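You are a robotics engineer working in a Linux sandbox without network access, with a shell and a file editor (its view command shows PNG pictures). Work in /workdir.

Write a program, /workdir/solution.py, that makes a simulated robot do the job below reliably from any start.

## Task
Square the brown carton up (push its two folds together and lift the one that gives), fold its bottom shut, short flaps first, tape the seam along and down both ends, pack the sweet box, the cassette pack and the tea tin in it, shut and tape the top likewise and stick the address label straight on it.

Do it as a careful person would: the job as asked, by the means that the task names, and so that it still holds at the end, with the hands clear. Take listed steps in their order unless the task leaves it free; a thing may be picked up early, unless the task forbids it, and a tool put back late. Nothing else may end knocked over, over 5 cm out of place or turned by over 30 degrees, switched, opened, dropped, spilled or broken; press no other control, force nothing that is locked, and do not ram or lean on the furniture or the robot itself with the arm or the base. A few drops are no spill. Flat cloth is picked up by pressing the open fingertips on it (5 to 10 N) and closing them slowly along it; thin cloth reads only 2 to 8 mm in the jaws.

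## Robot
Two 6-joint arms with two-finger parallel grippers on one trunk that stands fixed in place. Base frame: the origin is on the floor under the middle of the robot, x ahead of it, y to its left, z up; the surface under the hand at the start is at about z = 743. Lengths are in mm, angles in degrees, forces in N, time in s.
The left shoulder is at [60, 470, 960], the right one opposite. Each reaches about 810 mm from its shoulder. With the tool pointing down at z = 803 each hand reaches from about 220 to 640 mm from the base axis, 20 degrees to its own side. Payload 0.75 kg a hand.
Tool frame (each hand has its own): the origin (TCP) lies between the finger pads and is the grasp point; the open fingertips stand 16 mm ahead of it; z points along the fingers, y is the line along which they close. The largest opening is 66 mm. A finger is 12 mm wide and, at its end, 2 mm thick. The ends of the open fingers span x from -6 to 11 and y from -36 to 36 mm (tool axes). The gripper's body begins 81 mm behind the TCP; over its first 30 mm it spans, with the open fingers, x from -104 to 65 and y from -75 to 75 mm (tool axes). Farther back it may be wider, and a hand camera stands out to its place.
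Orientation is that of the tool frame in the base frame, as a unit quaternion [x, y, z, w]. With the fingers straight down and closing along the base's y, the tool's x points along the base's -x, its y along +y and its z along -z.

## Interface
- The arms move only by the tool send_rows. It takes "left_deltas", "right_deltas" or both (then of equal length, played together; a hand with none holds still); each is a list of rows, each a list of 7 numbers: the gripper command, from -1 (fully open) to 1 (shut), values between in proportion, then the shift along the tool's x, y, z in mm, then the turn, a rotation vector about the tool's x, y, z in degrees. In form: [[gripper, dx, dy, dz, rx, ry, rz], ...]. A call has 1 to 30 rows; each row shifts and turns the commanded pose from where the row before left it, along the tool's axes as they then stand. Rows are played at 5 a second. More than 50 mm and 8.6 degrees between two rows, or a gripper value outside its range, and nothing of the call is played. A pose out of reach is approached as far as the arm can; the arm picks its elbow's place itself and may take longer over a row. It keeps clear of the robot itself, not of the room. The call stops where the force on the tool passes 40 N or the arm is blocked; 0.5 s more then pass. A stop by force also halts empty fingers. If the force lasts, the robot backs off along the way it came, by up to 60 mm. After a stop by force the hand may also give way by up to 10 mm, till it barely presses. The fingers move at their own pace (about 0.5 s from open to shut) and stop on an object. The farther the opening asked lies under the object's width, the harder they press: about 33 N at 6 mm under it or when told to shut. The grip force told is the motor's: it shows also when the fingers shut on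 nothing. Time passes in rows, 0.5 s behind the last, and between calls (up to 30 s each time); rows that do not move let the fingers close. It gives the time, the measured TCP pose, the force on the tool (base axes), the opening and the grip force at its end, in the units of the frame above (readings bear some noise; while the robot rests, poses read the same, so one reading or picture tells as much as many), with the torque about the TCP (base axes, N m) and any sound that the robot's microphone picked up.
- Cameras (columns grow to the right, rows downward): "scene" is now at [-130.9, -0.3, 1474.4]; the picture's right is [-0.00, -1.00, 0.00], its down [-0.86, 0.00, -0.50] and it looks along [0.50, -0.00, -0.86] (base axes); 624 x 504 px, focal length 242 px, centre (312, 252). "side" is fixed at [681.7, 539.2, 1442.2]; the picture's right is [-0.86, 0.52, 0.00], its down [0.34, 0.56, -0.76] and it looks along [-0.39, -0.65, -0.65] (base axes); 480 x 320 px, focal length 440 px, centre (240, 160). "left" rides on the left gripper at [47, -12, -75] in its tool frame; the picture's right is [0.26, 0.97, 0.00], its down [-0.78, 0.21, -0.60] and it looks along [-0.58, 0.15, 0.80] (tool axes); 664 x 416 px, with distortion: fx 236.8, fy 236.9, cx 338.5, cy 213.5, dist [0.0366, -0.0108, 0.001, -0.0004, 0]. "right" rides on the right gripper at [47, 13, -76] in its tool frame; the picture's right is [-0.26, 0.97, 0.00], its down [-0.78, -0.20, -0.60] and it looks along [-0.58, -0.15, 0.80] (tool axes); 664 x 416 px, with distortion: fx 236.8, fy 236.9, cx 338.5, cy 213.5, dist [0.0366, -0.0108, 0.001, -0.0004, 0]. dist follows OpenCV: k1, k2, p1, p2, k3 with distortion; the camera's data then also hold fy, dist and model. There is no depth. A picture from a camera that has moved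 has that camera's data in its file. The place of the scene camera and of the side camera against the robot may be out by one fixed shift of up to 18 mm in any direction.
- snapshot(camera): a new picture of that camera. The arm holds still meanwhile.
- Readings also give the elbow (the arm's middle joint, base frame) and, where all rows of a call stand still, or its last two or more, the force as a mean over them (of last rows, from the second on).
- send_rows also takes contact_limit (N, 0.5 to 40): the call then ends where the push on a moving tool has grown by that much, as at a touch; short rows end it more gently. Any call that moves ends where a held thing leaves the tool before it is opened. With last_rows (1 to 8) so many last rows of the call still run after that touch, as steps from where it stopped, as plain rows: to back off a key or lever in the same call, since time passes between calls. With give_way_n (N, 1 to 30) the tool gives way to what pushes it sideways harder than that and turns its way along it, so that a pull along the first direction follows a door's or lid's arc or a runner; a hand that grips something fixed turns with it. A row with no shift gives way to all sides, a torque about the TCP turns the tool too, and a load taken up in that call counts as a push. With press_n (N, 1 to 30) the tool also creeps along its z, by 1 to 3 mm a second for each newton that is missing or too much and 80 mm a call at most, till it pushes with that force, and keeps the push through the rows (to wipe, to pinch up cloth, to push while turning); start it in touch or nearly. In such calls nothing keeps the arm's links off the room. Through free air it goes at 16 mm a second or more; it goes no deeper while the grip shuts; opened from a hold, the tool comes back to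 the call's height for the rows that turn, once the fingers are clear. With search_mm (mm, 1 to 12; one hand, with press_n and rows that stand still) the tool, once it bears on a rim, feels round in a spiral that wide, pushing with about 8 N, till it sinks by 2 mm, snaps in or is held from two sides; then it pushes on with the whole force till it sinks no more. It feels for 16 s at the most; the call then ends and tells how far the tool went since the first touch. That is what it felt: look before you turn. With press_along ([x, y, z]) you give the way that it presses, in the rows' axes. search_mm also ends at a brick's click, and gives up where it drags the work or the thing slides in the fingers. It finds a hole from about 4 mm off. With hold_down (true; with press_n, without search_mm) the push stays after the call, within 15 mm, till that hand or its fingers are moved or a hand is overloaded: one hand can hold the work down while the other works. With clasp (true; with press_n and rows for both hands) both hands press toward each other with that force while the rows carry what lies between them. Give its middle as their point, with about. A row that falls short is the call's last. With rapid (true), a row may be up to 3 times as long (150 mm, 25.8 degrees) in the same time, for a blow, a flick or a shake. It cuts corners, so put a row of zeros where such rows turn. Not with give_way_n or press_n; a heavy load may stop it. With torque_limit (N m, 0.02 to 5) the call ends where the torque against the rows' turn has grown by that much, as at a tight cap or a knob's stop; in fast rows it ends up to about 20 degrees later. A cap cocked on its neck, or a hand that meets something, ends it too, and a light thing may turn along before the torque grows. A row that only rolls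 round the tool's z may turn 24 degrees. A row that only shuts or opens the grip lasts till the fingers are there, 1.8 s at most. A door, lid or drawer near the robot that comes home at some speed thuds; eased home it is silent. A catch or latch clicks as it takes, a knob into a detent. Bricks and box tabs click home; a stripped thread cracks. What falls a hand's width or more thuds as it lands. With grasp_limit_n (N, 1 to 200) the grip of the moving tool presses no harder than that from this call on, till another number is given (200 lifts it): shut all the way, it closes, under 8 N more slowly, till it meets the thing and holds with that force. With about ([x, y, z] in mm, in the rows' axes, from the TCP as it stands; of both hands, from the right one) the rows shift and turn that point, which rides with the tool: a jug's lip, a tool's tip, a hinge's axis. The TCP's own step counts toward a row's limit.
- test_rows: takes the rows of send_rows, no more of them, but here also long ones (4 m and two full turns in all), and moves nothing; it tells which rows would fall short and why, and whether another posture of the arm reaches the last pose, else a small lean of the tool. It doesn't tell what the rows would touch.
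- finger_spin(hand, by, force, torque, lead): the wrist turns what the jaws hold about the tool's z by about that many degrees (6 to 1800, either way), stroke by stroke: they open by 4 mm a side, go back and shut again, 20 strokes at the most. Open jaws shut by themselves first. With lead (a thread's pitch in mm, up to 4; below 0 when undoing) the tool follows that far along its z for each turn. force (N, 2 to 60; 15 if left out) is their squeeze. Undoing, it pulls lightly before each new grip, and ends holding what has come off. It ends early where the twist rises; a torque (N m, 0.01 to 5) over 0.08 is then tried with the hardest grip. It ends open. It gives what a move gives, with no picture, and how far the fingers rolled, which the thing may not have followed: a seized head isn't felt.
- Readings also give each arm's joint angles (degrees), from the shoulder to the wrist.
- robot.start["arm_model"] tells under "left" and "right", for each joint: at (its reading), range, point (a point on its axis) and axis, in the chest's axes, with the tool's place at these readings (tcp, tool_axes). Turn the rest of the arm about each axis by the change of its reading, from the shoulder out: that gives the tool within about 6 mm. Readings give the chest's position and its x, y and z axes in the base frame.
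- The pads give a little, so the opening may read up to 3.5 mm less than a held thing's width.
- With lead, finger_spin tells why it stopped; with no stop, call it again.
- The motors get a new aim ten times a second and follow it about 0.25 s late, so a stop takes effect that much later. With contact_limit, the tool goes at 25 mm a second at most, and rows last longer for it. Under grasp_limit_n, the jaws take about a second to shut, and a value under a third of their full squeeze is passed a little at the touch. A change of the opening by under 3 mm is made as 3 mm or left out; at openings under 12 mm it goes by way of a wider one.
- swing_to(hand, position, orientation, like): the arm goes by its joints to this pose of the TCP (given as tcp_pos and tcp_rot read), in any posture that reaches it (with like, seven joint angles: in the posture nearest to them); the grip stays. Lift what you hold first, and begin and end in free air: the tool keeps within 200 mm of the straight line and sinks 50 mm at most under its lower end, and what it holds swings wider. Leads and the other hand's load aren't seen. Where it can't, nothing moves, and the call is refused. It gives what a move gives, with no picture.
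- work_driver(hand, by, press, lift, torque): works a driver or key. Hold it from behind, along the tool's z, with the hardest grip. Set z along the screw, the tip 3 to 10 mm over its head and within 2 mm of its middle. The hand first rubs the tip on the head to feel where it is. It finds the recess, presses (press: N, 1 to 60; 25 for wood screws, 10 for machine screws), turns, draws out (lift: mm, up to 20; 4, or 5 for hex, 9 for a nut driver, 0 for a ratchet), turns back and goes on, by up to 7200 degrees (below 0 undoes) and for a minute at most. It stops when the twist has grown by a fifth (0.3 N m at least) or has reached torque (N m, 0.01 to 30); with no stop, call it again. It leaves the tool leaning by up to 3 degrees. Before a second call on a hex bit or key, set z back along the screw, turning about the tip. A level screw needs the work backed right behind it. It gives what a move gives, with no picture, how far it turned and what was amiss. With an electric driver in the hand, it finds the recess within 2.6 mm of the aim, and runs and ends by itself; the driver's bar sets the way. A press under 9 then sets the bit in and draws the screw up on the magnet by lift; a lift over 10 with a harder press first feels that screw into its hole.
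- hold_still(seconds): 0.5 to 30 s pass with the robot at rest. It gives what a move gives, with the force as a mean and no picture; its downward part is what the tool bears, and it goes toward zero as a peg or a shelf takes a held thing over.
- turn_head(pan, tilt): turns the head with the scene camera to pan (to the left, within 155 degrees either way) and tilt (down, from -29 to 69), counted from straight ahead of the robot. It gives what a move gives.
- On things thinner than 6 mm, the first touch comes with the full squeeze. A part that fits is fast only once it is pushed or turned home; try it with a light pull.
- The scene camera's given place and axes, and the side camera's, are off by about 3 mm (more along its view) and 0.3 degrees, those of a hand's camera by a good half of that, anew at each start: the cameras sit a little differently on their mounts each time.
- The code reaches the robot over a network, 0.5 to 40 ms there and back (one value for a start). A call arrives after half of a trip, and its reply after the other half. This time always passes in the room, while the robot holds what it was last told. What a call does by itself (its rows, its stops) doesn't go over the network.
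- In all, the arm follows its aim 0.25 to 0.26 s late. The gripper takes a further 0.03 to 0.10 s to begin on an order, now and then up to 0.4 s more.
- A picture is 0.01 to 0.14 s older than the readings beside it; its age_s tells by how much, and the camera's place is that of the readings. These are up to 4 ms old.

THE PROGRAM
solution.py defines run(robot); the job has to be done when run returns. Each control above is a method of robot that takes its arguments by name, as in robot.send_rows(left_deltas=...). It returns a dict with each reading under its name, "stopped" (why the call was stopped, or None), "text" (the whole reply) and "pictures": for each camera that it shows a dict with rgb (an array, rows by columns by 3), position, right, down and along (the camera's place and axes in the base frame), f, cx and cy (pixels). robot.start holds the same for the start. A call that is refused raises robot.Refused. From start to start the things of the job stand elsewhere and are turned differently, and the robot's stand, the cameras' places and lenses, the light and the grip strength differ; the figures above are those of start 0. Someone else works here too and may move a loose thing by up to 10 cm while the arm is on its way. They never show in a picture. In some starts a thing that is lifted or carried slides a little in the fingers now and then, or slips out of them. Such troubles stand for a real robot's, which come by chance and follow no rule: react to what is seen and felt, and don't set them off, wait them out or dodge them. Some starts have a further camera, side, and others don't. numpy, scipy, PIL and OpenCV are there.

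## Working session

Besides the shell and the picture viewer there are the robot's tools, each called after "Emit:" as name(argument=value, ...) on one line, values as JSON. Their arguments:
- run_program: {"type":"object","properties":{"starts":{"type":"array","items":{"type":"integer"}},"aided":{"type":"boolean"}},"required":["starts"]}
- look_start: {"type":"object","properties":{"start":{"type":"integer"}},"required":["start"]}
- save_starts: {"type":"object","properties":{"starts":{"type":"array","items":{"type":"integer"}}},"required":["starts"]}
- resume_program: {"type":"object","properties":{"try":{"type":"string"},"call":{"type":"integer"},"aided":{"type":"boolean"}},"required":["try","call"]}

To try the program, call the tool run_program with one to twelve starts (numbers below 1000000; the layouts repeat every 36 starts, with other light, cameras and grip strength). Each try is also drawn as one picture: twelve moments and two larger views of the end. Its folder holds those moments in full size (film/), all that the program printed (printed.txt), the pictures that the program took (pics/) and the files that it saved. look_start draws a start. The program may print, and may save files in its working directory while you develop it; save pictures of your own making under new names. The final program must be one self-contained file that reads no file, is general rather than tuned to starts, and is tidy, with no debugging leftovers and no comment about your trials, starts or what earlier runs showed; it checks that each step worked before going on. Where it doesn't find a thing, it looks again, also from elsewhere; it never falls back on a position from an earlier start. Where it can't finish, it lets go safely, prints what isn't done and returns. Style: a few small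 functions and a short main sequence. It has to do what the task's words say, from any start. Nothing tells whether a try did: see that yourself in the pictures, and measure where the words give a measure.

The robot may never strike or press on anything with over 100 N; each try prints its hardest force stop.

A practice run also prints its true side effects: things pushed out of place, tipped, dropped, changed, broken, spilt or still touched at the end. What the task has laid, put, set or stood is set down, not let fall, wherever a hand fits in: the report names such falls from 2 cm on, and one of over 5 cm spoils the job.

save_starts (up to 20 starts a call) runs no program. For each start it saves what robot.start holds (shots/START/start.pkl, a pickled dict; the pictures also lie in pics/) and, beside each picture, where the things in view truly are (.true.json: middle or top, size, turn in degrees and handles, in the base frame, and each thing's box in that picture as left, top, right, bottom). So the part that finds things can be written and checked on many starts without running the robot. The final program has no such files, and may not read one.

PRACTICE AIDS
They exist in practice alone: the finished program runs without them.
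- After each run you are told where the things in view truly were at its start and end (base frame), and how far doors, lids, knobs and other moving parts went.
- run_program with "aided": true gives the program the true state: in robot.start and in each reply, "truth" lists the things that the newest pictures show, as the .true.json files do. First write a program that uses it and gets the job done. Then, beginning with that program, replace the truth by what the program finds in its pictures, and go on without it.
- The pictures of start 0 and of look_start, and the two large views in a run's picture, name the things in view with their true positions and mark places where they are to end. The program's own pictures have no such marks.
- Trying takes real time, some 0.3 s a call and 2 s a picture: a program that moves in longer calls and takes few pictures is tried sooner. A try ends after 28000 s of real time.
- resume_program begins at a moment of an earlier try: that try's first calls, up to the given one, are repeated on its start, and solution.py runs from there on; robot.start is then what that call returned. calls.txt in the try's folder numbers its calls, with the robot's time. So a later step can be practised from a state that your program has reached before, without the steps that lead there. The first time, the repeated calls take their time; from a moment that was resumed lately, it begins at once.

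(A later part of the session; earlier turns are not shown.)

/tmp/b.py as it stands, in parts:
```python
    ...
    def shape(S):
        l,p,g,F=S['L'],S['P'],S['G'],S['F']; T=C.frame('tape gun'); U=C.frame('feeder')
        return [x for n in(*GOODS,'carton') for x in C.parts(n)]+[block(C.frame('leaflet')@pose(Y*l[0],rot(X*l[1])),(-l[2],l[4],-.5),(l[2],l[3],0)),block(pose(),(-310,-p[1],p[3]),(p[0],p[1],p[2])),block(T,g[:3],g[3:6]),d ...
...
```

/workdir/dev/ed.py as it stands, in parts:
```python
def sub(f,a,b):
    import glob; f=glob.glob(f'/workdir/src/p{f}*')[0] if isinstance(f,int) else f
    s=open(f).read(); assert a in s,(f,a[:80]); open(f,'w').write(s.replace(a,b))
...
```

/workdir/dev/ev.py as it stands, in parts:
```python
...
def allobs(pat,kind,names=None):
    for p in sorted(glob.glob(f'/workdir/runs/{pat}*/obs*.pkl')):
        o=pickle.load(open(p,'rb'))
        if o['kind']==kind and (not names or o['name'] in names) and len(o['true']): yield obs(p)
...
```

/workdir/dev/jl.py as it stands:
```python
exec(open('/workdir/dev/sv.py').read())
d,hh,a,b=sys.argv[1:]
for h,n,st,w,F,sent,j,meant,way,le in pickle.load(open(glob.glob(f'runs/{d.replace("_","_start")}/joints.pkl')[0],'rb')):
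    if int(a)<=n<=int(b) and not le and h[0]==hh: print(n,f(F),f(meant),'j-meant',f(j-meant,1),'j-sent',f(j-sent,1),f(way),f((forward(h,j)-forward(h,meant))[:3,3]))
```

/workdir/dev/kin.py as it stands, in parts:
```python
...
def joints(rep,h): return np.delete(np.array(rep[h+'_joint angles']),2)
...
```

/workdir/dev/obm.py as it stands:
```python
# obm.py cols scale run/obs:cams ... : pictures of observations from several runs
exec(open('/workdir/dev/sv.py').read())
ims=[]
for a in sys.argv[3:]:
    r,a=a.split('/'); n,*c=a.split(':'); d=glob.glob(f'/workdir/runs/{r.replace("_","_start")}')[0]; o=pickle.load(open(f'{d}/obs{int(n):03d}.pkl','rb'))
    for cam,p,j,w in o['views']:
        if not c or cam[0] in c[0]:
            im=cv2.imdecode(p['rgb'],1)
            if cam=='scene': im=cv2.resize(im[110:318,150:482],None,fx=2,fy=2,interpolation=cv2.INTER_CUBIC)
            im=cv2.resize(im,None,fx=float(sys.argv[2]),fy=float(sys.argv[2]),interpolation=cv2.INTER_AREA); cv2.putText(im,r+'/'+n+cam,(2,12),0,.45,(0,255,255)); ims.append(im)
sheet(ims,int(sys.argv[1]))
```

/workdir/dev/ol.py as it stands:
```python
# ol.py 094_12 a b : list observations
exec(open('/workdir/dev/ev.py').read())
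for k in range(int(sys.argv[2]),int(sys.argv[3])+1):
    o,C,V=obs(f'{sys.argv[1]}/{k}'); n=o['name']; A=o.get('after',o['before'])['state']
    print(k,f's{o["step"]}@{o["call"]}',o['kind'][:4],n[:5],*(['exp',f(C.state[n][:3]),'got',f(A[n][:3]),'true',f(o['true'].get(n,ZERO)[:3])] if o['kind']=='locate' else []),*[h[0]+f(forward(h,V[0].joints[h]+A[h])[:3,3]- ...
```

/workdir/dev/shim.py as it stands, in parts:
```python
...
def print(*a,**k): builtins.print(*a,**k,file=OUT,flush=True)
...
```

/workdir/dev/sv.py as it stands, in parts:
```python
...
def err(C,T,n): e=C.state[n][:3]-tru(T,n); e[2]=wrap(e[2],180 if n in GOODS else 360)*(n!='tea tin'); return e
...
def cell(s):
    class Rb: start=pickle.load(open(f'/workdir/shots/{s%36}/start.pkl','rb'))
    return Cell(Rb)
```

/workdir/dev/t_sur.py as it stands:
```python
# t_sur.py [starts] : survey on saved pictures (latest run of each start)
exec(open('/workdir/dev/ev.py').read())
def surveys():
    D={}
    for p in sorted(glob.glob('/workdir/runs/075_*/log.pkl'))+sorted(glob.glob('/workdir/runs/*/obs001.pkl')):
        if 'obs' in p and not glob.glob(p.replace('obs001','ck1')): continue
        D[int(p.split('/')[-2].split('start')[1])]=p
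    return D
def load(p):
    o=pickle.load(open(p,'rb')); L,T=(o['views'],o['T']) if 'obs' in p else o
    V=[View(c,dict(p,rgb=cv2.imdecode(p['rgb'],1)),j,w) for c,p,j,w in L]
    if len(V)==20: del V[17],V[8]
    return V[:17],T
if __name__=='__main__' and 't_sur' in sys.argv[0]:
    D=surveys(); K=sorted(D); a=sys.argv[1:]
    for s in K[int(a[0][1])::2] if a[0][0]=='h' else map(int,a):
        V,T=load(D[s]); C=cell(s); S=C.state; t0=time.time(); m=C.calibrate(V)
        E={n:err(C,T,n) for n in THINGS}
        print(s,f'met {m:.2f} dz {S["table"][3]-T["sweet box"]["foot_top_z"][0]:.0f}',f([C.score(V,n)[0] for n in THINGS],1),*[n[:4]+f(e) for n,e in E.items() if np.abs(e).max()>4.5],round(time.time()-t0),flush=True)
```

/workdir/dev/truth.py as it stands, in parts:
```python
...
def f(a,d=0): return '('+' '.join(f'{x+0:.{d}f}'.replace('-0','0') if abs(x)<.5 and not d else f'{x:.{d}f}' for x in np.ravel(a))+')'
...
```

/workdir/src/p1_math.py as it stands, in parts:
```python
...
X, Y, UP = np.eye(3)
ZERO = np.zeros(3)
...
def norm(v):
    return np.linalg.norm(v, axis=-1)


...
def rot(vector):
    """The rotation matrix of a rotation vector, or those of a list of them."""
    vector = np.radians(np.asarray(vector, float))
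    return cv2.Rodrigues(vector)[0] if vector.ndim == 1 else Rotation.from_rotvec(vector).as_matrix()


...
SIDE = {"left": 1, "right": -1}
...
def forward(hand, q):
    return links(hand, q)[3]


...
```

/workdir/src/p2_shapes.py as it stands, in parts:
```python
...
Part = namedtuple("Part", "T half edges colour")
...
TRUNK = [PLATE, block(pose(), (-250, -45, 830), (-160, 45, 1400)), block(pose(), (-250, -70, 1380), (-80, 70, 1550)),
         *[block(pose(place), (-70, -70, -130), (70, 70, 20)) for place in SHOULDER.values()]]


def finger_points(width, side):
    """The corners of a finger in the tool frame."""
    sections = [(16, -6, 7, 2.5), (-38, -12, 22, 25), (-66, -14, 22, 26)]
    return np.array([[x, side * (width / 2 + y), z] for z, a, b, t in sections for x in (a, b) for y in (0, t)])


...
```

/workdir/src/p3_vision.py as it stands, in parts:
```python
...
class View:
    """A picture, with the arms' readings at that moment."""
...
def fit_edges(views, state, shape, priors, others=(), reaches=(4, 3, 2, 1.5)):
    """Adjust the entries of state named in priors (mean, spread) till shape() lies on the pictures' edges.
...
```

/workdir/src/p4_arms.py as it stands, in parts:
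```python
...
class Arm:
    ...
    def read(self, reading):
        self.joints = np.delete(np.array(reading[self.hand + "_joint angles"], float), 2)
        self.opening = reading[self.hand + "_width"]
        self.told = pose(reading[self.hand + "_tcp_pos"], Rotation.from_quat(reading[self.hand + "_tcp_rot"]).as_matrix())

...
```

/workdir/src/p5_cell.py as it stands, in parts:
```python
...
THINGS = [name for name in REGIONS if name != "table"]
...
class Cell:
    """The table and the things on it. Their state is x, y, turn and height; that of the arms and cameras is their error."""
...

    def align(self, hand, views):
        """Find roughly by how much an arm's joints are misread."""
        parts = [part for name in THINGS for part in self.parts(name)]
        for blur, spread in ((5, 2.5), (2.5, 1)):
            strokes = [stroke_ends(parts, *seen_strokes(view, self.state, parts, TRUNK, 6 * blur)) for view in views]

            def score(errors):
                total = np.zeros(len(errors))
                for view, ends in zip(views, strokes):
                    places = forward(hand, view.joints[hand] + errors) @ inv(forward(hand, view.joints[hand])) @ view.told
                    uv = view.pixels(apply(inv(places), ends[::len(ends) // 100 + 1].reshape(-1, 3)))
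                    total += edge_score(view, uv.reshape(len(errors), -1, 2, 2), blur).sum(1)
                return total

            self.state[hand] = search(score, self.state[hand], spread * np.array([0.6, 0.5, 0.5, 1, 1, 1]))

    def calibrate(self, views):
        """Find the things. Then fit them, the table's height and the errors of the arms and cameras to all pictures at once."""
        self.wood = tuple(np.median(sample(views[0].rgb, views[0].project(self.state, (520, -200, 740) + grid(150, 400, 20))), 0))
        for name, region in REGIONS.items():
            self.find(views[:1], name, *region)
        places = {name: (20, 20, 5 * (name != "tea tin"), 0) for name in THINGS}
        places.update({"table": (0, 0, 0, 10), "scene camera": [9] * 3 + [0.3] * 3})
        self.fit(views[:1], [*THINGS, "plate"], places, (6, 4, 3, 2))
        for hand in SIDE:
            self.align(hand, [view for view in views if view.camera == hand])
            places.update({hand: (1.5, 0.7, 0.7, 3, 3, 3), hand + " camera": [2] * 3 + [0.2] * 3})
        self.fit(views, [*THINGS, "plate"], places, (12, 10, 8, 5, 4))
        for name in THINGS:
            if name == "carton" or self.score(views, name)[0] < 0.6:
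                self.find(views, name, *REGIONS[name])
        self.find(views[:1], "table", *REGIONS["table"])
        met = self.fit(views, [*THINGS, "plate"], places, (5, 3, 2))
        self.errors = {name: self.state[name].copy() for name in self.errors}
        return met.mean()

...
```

```bash
cd /workdir; export OMP_NUM_THREADS=1; cat dev/ed.py; cat > /tmp/e.py <<'E'
exec(open('/workdir/dev/ed.py').read())
sub(2,'''def finger_points(width, side):''','''FINGER_EDGES = np.array([[(8.9, 35.7, 13), (14.6, 47.5, -15)], [(-0.8, 32.5, 13), (-19.5, 37.6, -40)]])     # as a hand's camera sees them


def finger_points(width, side):''')
sub(2,'''SHOULDER.values()]]


FINGER''','''SHOULDER.values()]]
FINGER''')
sub(5,'''    def align(self, hand, views):
        """Find roughly by how much an arm's joints are misread."""
''','''    def find_mount(self, hand, views):
        """Find how a hand's camera sits on it, by where it shows the open fingers."""
        view = View(hand, dict(views[0].picture, rgb=np.mean([view.rgb for view in views], 0)), views[0].joints, views[0].widths)
        view.mask, edges = np.ones(view.rgb.shape[:2], np.uint8), np.vstack([FINGER_EDGES, FINGER_EDGES * (1, -1, 1)])
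        fingers = Part(forward(hand, view.joints[hand] + self.state[hand]), np.full(3, 0.1), edges, None)
        fit_edges([view], self.state, lambda: [fingers], {hand + " camera": (ZERO, (1.5, 1.5, 3))}, (), (10, 10, 6, 3, 2))

    def align(self, hand, views):
        """Find roughly by how much an arm's joints are misread."""
''')
sub(5,'''            self.align(hand, [view for view in views if view.camera == hand])
            places.update({hand: (1.5, 0.7, 0.7, 3, 3, 3), hand + " camera": [2] * 3 + [0.2] * 3})
''','''            own = [view for view in views if view.camera == hand]
            self.find_mount(hand, own)
            self.align(hand, own)
            places.update({hand: (1.5, 0.7, 0.7, 3, 3, 3), hand + " camera": [0] * 3 + [0.2] * 3})
''')
E
python3 /tmp/e.py; mkdir -p /tmp/sv; cat > /tmp/a.py <<'E'
exec(open('/workdir/dev/t_sur.py').read())
D=surveys(); K=sorted(D)
_f=Cell.fit
for s in K[int(sys.argv[1])::2]:
    V,T=load(D[s]); C=cell(s); S=C.state; t0=time.time()
    def fit(C,v,n,p,r=(4,3,2,1.5)):
        if r[0]==12: pickle.dump((C.state,C.wood,p),open(f'/tmp/sv/{s}a.pkl','wb'))
        if r==(5,3,2): pickle.dump((C.state,C.wood,p),open(f'/tmp/sv/{s}b.pkl','wb'))
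        return _f(C,v,n,p,r)
    Cell.fit=fit
    m=C.calibrate(V); E={n:err(C,T,n) for n in THINGS}
    print(s,f'met {m:.2f} dz {S["table"][3]-T["sweet box"]["foot_top_z"][0]:.1f} rms',f(np.sqrt(np.nanmean([norm(e[:2])**2 for e in E.values()])),1),*[n[:4]+f(e) for n,e in E.items() if np.abs(e).max()>4.5],round(time.time()-t0),flush=True)
E
(timeout 1500 python3 /tmp/a.py 0 > /tmp/o1 &  timeout 1500 python3 /tmp/a.py 1 > /tmp/o2 & ) ; sleep 5; timeout 200 python3 dev/ol.py 107_23 14 32;  timeout 100 python3 dev/obm.py 3 0.75 107_23/25 107_23/26 107_23/27 107_23/29
```

```text
def sub(f,a,b):
    import glob; f=glob.glob(f'/workdir/src/p{f}*')[0] if isinstance(f,int) else f
    s=open(f).read(); assert a in s,(f,a[:80]); open(f,'w').write(s.replace(a,b))
def cut(f,a,b,new):
    import glob; f=glob.glob(f'/workdir/src/p{f}*')[0] if isinstance(f,int) else f
    s=open(f).read(); i=s.index(a); j=len(s) if b is None else s.index(b,i+1); open(f,'w').write(s[:i]+new+s[j:])
14 s7@126 loca carto exp (355 -130 -90) got (358 -133 -89) true (356 -134 -89) l(361 -40 66) r(352 -231 72)
15 s8@133 loca carto exp (358 -133 -89) got (357 -136 -89) true (356 -134 -89) l(353 -2 72) r(361 -383 82)
16 s8@146 loca carto exp (357 -136 -89) got (342 -148 -88) true (352 -151 -87) l(356 94 112) r(360 -145 218)
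17 s8@158 loca carto exp (342 -148 -88) got (353 -150 -88) true (352 -151 -87) l(338 -17 74) r(352 -393 86)
18 s8@163 loca carto exp (353 -150 -88) got (354 -152 -87) true (352 -151 -87) l(349 -17 72) r(364 -400 85)
19 s8@176 loca carto exp (354 -152 -87) got (357 -176 -84) true (358 -183 -84) l(341 76 115) r(361 -163 214)
20 s9@185 loca carto exp (357 -176 -84) got (359 -182 -83) true (358 -183 -84) l(365 -25 82) r(397 -326 82)
21 s9@192 loca carto exp (355 -130 -90) got (355 -131 -90) true (353 -131 -90) l(356 18 103) r(358 -283 104)
22 s10@200 loca carto exp (355 -131 -90) got (349 -132 -90) true (353 -131 -90) l(392 49 247) r(393 -314 244)
23 s10@207 loca carto exp (349 -132 -90) got (357 -133 -90) true (355 -131 -90) l(393 9 304) r(389 -271 298)
24 s11@216 loca carto exp (357 -133 -90) got (355 -132 -89) true (355 -131 -90) l(305 9 162) r(309 -278 163)
25 s11@222 loca carto exp (410 -110 -40) got (412 -112 -40) true (408 -111 -40) l(267 -56 162) r(489 -239 163)
26 s11@228 loca carto exp (412 -112 -40) got (409 -111 -40) true (408 -110 -40) l(481 -17 251) r(340 -201 255)
27 s11@235 loca carto exp (409 -111 -40) got (444 -78 -48) true (447 -77 -47) l(376 -47 281)
28 s11@238 loca carto exp (444 -78 -48) got (444 -78 -47) true (447 -77 -47) l(423 -10 281)
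29 s11@243 loca carto exp (444 -78 -47) got (446 -74 -48) true (450 -74 -47) l(405 -26 194) r(394 -136 279)
30 s11@249 loca tape  exp (515 -511 18) got (517 -511 18) true (513 -512 18) r(466 -543 91)
31 s11@259 loca carto exp (446 -74 -48) got (446 -76 -47) true (450 -74 -47) r(553 -182 365)
32 s11@261 held tape  r(553 -182 365)
```

View /workdir/v/a.png

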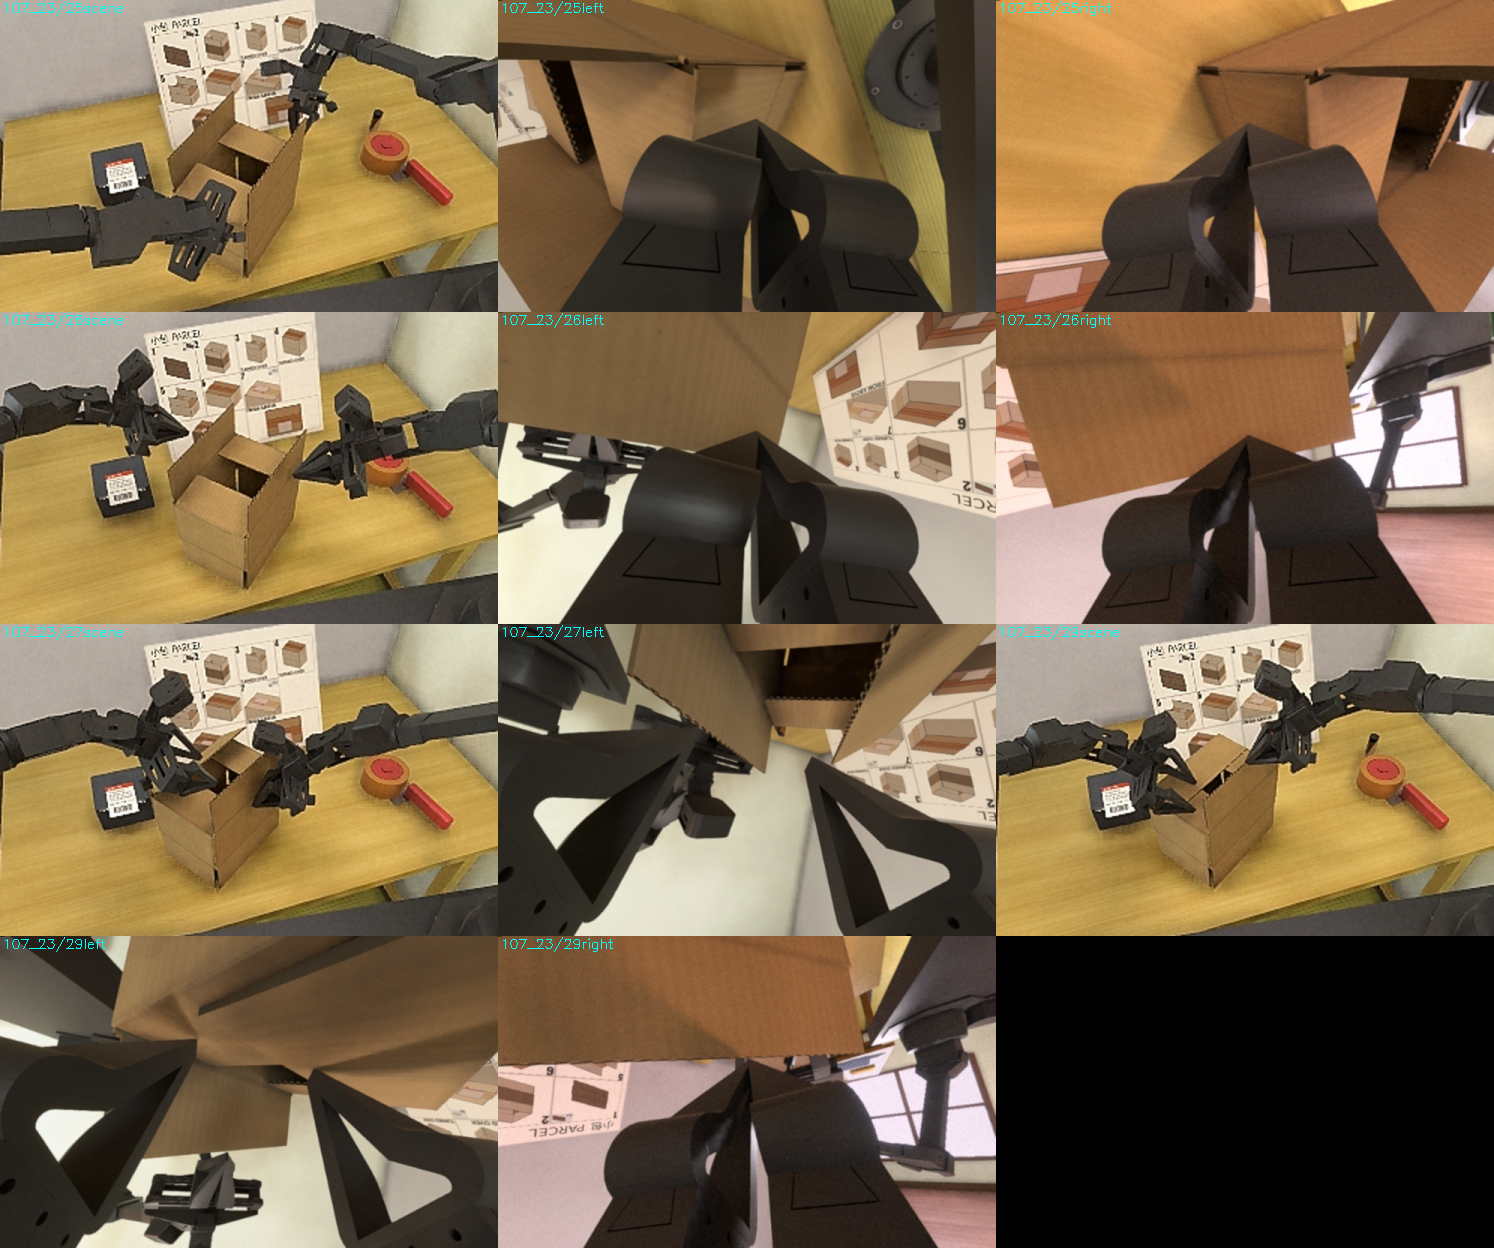

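```bash
cd /workdir; export OMP_NUM_THREADS=1; cat > /tmp/b.py <<'E'
exec(open('/workdir/dev/ev.py').read())
last=None
for o,C,V in allobs('107','locate',['carton']):
    r=o['id'].split('/')[0]
    if r!=last: print('\n',r,end=' '); last=r; prev=None
    t=o['true']
    if o['step']==8: print('sq',f(t['square']),end=' ')
    if o['step'] in(10,11,14,18,19) and prev is not None:
        d=t['carton']-prev; 
        if np.abs(d[:3]).max()>7: print(f's{o["step"]}',f(rot(-UP*prev[2])@(d[:3])),end=' ')
    prev=t['carton']
E
timeout 400 python3 /tmp/b.py; cat /tmp/o1 /tmp/o2
```

```text
 107_18 sq (2) sq (92) s11 (-17 34 51) s14 (-19 38 51) 
 107_2 sq (2) sq (91) s11 (-16 29 51) s11 (-1 9 -7) s14 (-20 28 52) 
 107_22 sq (2) sq (2) sq (2) sq (2) sq (2) sq (2) sq (2) sq (2) sq (92) s11 (-16 35 46) s11 (2 18 -3) s14 (-23 38 49) s18 (-4 -7 9) s18 (6 8 -4) s18 (7 -15 6) s19 (-4 13 -7) s19 (3 12 1) 
 107_23 sq (2) sq (2) sq (2) sq (2) sq (92) s11 (-20 53 50) s11 (9 51 -7) s11 (-81 4 30) s11 (7 10 2) s11 (22 6 16) s11 (6 -16 8) s11 (18 -4 10) s11 (0 -92 7) s11 (26 56 6) s11 (-17 60 -29) s11 (30 -8 6) s11 (-15 -15 1) 
 107_40 sq (2) sq (2) sq (2) 
 107_45 sq (2) sq (92) s11 (-22 32 50) s11 (-8 2 -1) s14 (-24 29 50) s18 (3 -8 -3) s19 (2 15 1) 
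 107_48 sq (2) sq (92) s11 (-5 59 42) s14 (-8 61 43) s19 (-7 13 1) 
 107_51 sq (2) sq (92) s11 (11 58 39) s14 (10 65 40) s19 (-14 23 5) 
 107_57 sq (2) sq (92) s11 (10 53 27) s11 (-4 16 8) s14 (-3 61 35) s18 (3 -8 -2) s19 (2 12 2) 
 107_6 sq (2) sq (92) s11 (28 29 49) s11 (1 10 -2) s11 (-12 -0 -0) s11 (12 -14 1) s11 (-10 -2 -1) s14 (38 30 48) s19 (-10 11 1) 
```

```bash
cd /workdir; export OMP_NUM_THREADS=1; cat > /tmp/b.py <<'E'
exec(open('/workdir/dev/sv.py').read())
for d in sorted(glob.glob('runs/107_*')):
    L=[x for x in pickle.load(open(d+'/joints.pkl','rb')) if x[2]==8 and not x[-1]]
    N=sorted({x[1] for x in L}); B={(x[0],x[1]):x for x in L}; print(d[-2:],end=': ')
    for n in N:
        if ('left',n) in B and ('right',n) in B and B['right',n][4] in(14,17):
            print(n,*[h[0]+f((forward(h,B[h,n][6])-forward(h,B[h,n][7]))[1:3,3]) for h in SIDE],end=' | ')
    print()
E
timeout 400 python3 /tmp/b.py; cat /tmp/o1 /tmp/o2
```

```text
13: 
14: 
18: 
t2: 
22: 139 l(-19 10) r(13 -1) | 140 l(-18 10) r(14 2) | 164 l(-22 8) r(15 1) | 165 l(-26 13) r(17 4) | 179 l(-21 9) r(16 3) | 180 l(-23 12) r(19 5) | 201 l(0 -2) r(1 -0) | 202 l(-0 -0) r(1 -1) | 
23: 
40: 155 l(-17 8) r(15 -0) | 156 l(-17 9) r(16 -1) | 175 l(-21 12) r(21 -0) | 176 l(-22 13) r(21 -1) | 
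45: 
48: 162 l(1 2) r(-0 -2) | 163 l(0 2) r(-1 -3) | 
51: 137 l(0 2) r(-0 -0) | 138 l(0 2) r(-0 -1) | 
57: 
t6: 
0 met 0.73 dz -1.4 rms (2.7) 80
1 met 0.65 dz 1.2 rms (2.3) 85
```

```bash
cd /workdir; export OMP_NUM_THREADS=1; timeout 200 python3 dev/ol.py 107_48 7 13; timeout 100 python3 dev/jl.py 107_48 r 86 110; timeout 100 python3 dev/obm.py 2 1 107_48/8 107_48/9 107_48/10
```

```text
7 s2@86 loca tea t exp (55 80 150) got (57 81 150) true (58 80 150) l(57 80 236)
8 s3@91 loca sweet exp (455 33 90) got (453 33 90) true (455 33 91) r(456 10 104)
9 s3@105 loca sweet exp (453 33 90) got (453 33 90) true (455 33 91) r(453 10 101)
10 s3@111 held sweet r(-28 -1 195)
11 s3@116 loca sweet exp (-50 0 180) got (-56 5 179) true (-53 4 179) r(-33 3 210)
12 s5@121 loca tape  exp (367 -587 -7) got (367 -587 -6) true (369 -587 -6) r(315 -596 89)
13 s5@129 loca tape  exp (417 -587 -7) got (417 -587 -6) true (419 -587 -6) l(302 511 323) r(365 -600 90)
89 (0) (44 50 61 28 49 119) j-meant (0.0 -0.2 0.0 -0.1 -0.1 -0.3) j-sent (-0.2 0.3 0.8 -0.3 0.3 -0.6) (1 1 -1 1 -1 1) (0 0 2)
95 (0) (44 52 63 30 46 117) j-meant (0.0 -0.8 0.0 -0.3 0.5 0.5) j-sent (0.0 1.9 -0.3 -0.2 0.4 0.1) (-1 -1 1 -1 1 1) (0 0 8)
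97 (0) (44 45 60 27 53 122) j-meant (0.0 -1.0 -0.4 0.2 0.1 0.0) j-sent (0.1 1.7 0.4 0.3 0.0 -0.3) (-1 -1 -1 -1 1 1) (1 2 13)
100 (0) (-10 -35 125 -0 69 0) j-meant (-2.1 -0.8 0.2 2.3 -0.2 -2.0) j-sent (-2.0 0.5 -0.1 2.5 -0.3 -2.0) (-1 -1 1 -1 1 -1) (-1 -1 3)
103 (0) (44 49 62 28 49 119) j-meant (-0.0 -0.1 0.1 0.0 -0.1 -0.2) j-sent (-0.3 0.1 1.0 -0.3 0.3 -0.6) (1 1 -1 1 -1 1) (0 -0 1)
106 (0) (44 57 62 31 43 115) j-meant (0.2 0.2 0.1 0.0 -0.1 0.1) j-sent (-0.1 0.4 1.0 -0.2 0.3 0.0) (1 1 -1 1 -1 -1) (-2 0 -2)
107 (0) (44 57 62 31 43 115) j-meant (0.2 0.3 -0.2 0.2 -0.3 -0.0) j-sent (-0.1 0.5 0.7 -0.0 0.1 -0.1) (1 1 -1 1 -1 -1) (-1 2 -1)
108 (0) (44 47 61 27 52 121) j-meant (0.2 1.0 -0.3 -0.2 -0.5 0.0) j-sent (0.2 3.8 0.7 -0.2 -0.6 -0.4) (-1 -1 -1 -1 1 1) (-1 1 -9)
109 (0) (89 26 84 32 72 78) j-meant (0.1 0.3 0.1 -0.1 0.0 0.5) j-sent (-0.2 0.4 -0.1 -0.7 0.3 0.4) (1 1 1 1 -1 -1) (-1 -1 -3)
```

View /workdir/v/a.png

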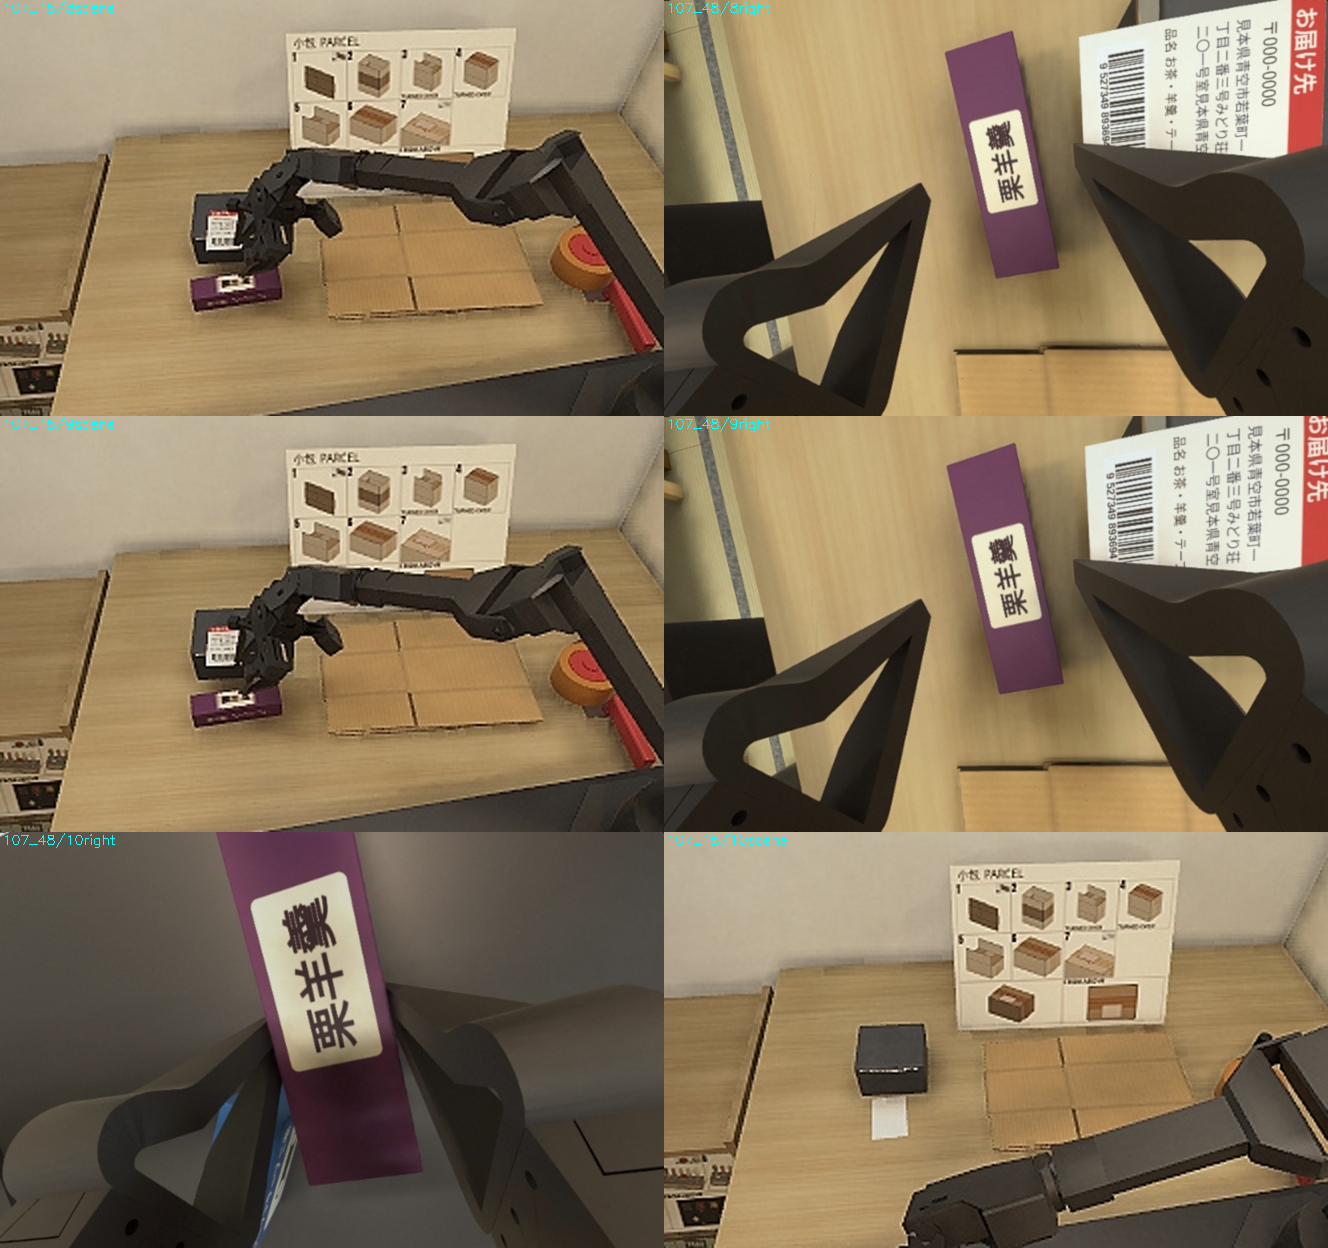

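```bash
sleep 420; cat /tmp/o1 /tmp/o2
```

```text
0 met 0.73 dz -1.4 rms (2.7) 80
2 met 0.68 dz 0.1 rms (2.9) tape(-5 -4 0) 83
4 met 0.62 dz 2.4 rms (2.8) 75
6 met 0.66 dz -1.9 rms (6.0) cass(2 -5 -1) tape(-5 -4 -1) feed(0 -6 -0) cart(-5 -3 -1) leaf(-3 -9 -1) 90
8 met 0.72 dz 0.4 rms (2.0) 88
10 met 0.44 dz -1.5 rms (31.3) cart(-54 45 -86) 149
1 met 0.65 dz 1.2 rms (2.3) 85
3 met 0.71 dz 1.4 rms (1.6) 81
5 met 0.71 dz -0.7 rms (1.6) 80
7 met 0.64 dz -0.1 rms (1.6) 89
9 met 0.64 dz 1.1 rms (2.0) 80
11 met 0.64 dz 1.3 rms (3.8) leaf(6 2 0) 101
```

```bash
cd /workdir; cat /tmp/x.py | head -60; for d in runs/105_* runs/106_*; do echo $d; cut -c1-260 $d/out.txt | head -24; done
```

```text
_sq=Job.square
def square(J):
    A=J.arms; C=J.cell
    def see(tag):
        n0=R.n; R.snapshot(camera='scene'); T=fresh(n0); t=T.get('brown carton',{}); C.state.update(true_state(C,T,'carton'))
        if tag: print(T.get('left wall',{}).get('now'),f(R.last['left_wrist_force'][1]),*[f((A[h].tool-A[h].aim)[2,3]) for h in SIDE],f(norm(np.subtract(*[apply(A[h].tool,P[h]["pop"][0].point) for h in SIDE]))),end=' | ')
    for sq,lv,z in [*itertools.product([14],(7,9,11,13,15),(0,2)),(8,11,0),(8,13,0),(14,12,4),(14,12,-4)]:
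        see(0); F=J.floor(); P={h:A.choose(h,square_paths(raised(F,z*(h=='left')),h,sq,lv,2),C.obstacles('table','carton'))[2] for h in SIDE}
        for h in SIDE: A.travel(h,A[h].posture(P[h]['near'][0].T),P[h]['near'][0].width)
        print('\n',sq,lv,z,end=' ')
        try: A.follow(P,near=10,touch=6); see(1); A.follow(P,pop=8)
        except Failed as e: pass
        see(1)
        A.move(10,**{h:(p['near']+p['touch'][:1]+p['touch'][2:4])[::-1] for h,p in P.items()}); see(0)
        J.drag(PLAN.square)
    _sq(J)
Job.square=square
runs/105_start12
7:square@140 
 a 15 0 (2.0) 6.9 (26) (4) (738) | 12.1 (16) (2) (738) | 
 a 15 -3 (2.0) 7.2 (24) (5) (738) | 12.2 (16) (5) (738) | 
 a 15 3 (2.0) 6.8 (24) (0) (738) | 11.9 (14) (0) (738) | 
 a 23 0 (2.0) 7.1 (25) (3) (738) | 12.4 (19) (3) (738) | 
 a 23 -3 (2.0) 6.9 (29) (6) (738) | 12.2 (21) (7) (739) | 
 a 23 3 (2.0) 8.0 (22) (0) (738) | 12.9 (18) (1) (738) | 
 a 31 0 (2.0) 2.1 (28) (5) (741) | 2.1 (26) (5) (745) | 
 a 31 -3 (2.0) 7.6 (22) (7) (739) | 13.0 (23) (8) (739) | 
 a 31 3 (2.0) 2.0 (4) (10) (738) | 2.0 (-3) (11) (738) | 
 a 7 0 (2.0) 2.0 (27) (4) (742) | 2.0 (14) (3) (746) | 
 a 7 -3 (2.0) 2.1 (26) (6) (741) | 2.1 (13) (6) (745) | 
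 a 7 3 (2.0) 2.0 (25) (0) (742) | 2.1 (14) (0) (745) | 
 b 23 0 (2.0) 2.0 (24) (2) (742) | 2.0 (16) (3) (745) | 
 b 23 -3 (2.0) 2.0 (28) (5) (742) | 2.0 (18) (6) (745) | 
 b 23 3 (2.0) 2.0 (22) (0) (741) | 2.0 (15) (0) (745) | 
 b 15 0 (2.0) 2.0 (26) (2) (741) | 2.1 (15) (2) (745) | 
 b 15 -3 (2.0) 2.1 (24) (6) (741) | 2.1 (16) (6) (745) | 
 b 15 3 (2.0) 2.0 (23) (2) (742) | 2.0 (14) (2) (745) | 
 b 31 0 (2.0) 2.0 (24) (3) (741) | 2.0 (20) (3) (745) | 
 b 31 -3 (2.0) 2.0 (25) (7) (742) | 2.0 (22) (6) (746) | STUCK
[273 thud] 
 b 31 3 (2.0) 7.2 (22) (1) (738) | 11.8 (20) (1) (738) | cpu 30 t 708.6
runs/106_start12
7:square@140 
 14 7 0 2.0 (28) (3) (4) (372) | 6.9 (26) (3) (1) (372) | 
 14 7 2 2.0 (22) (2) (2) (373) | 2.0 (23) (2) (0) (373) | 
 14 9 0 2.0 (24) (3) (0) (373) | 2.0 (25) (3) (-1) (373) | 
 14 9 2 2.0 (20) (1) (1) (372) | 6.7 (23) (0) (-1) (373) | 
 14 11 0 2.0 (22) (3) (0) (373) | 6.8 (25) (2) (-2) (373) | 
 14 11 2 2.0 (23) (1) (0) (372) | 7.0 (23) (0) (-1) (373) |   o1 carto (2) (0 0 0 0) (339 -134 -85) 
  o2 carto (2) (0 0 0 0) (336 -132 -88) 

 14 13 0 2.0 (27) (3) (-1) (373) | 6.9 (24) (3) (-2) (372) | 
 14 13 2 2.0 (21) (1) (-1) (372) | 6.8 (23) (2) (-2) (372) | 
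 14 15 0 2.0 (25) (4) (0) (372) | 7.1 (24) (3) (0) (371) | 
 14 15 2 2.1 (24) (2) (0) (372) | 7.0 (22) (2) (-1) (372) | 
 8 11 0 2.0 (19) (3) (-1) (373) | 2.0 (20) (3) (-2) (372) |   o3 carto (2) (0 0 0 0) (343 -137 -86) 
  o4 carto (2) (0 0 0 0) (331 -131 -92) 

 8 13 0 2.0 (23) (0) (0) (375) | 7.0 (17) (0) (0) (375) | 
 14 12 4 2.0 (24) (-2) (1) (375) | 6.9 (24) (-2) (0) (375) | 
 14 12 -4 2.0 (28) (4) (0) (375) | 6.7 (28) (4) (-1) (375) |   o5 carto (2) (0 0 0 0) (335 -133 -92) 
[o6 cart moved 27]   o6 carto (92) (0 0 0 0) (328 -158 -90) 
cpu 29 t 587.9
```

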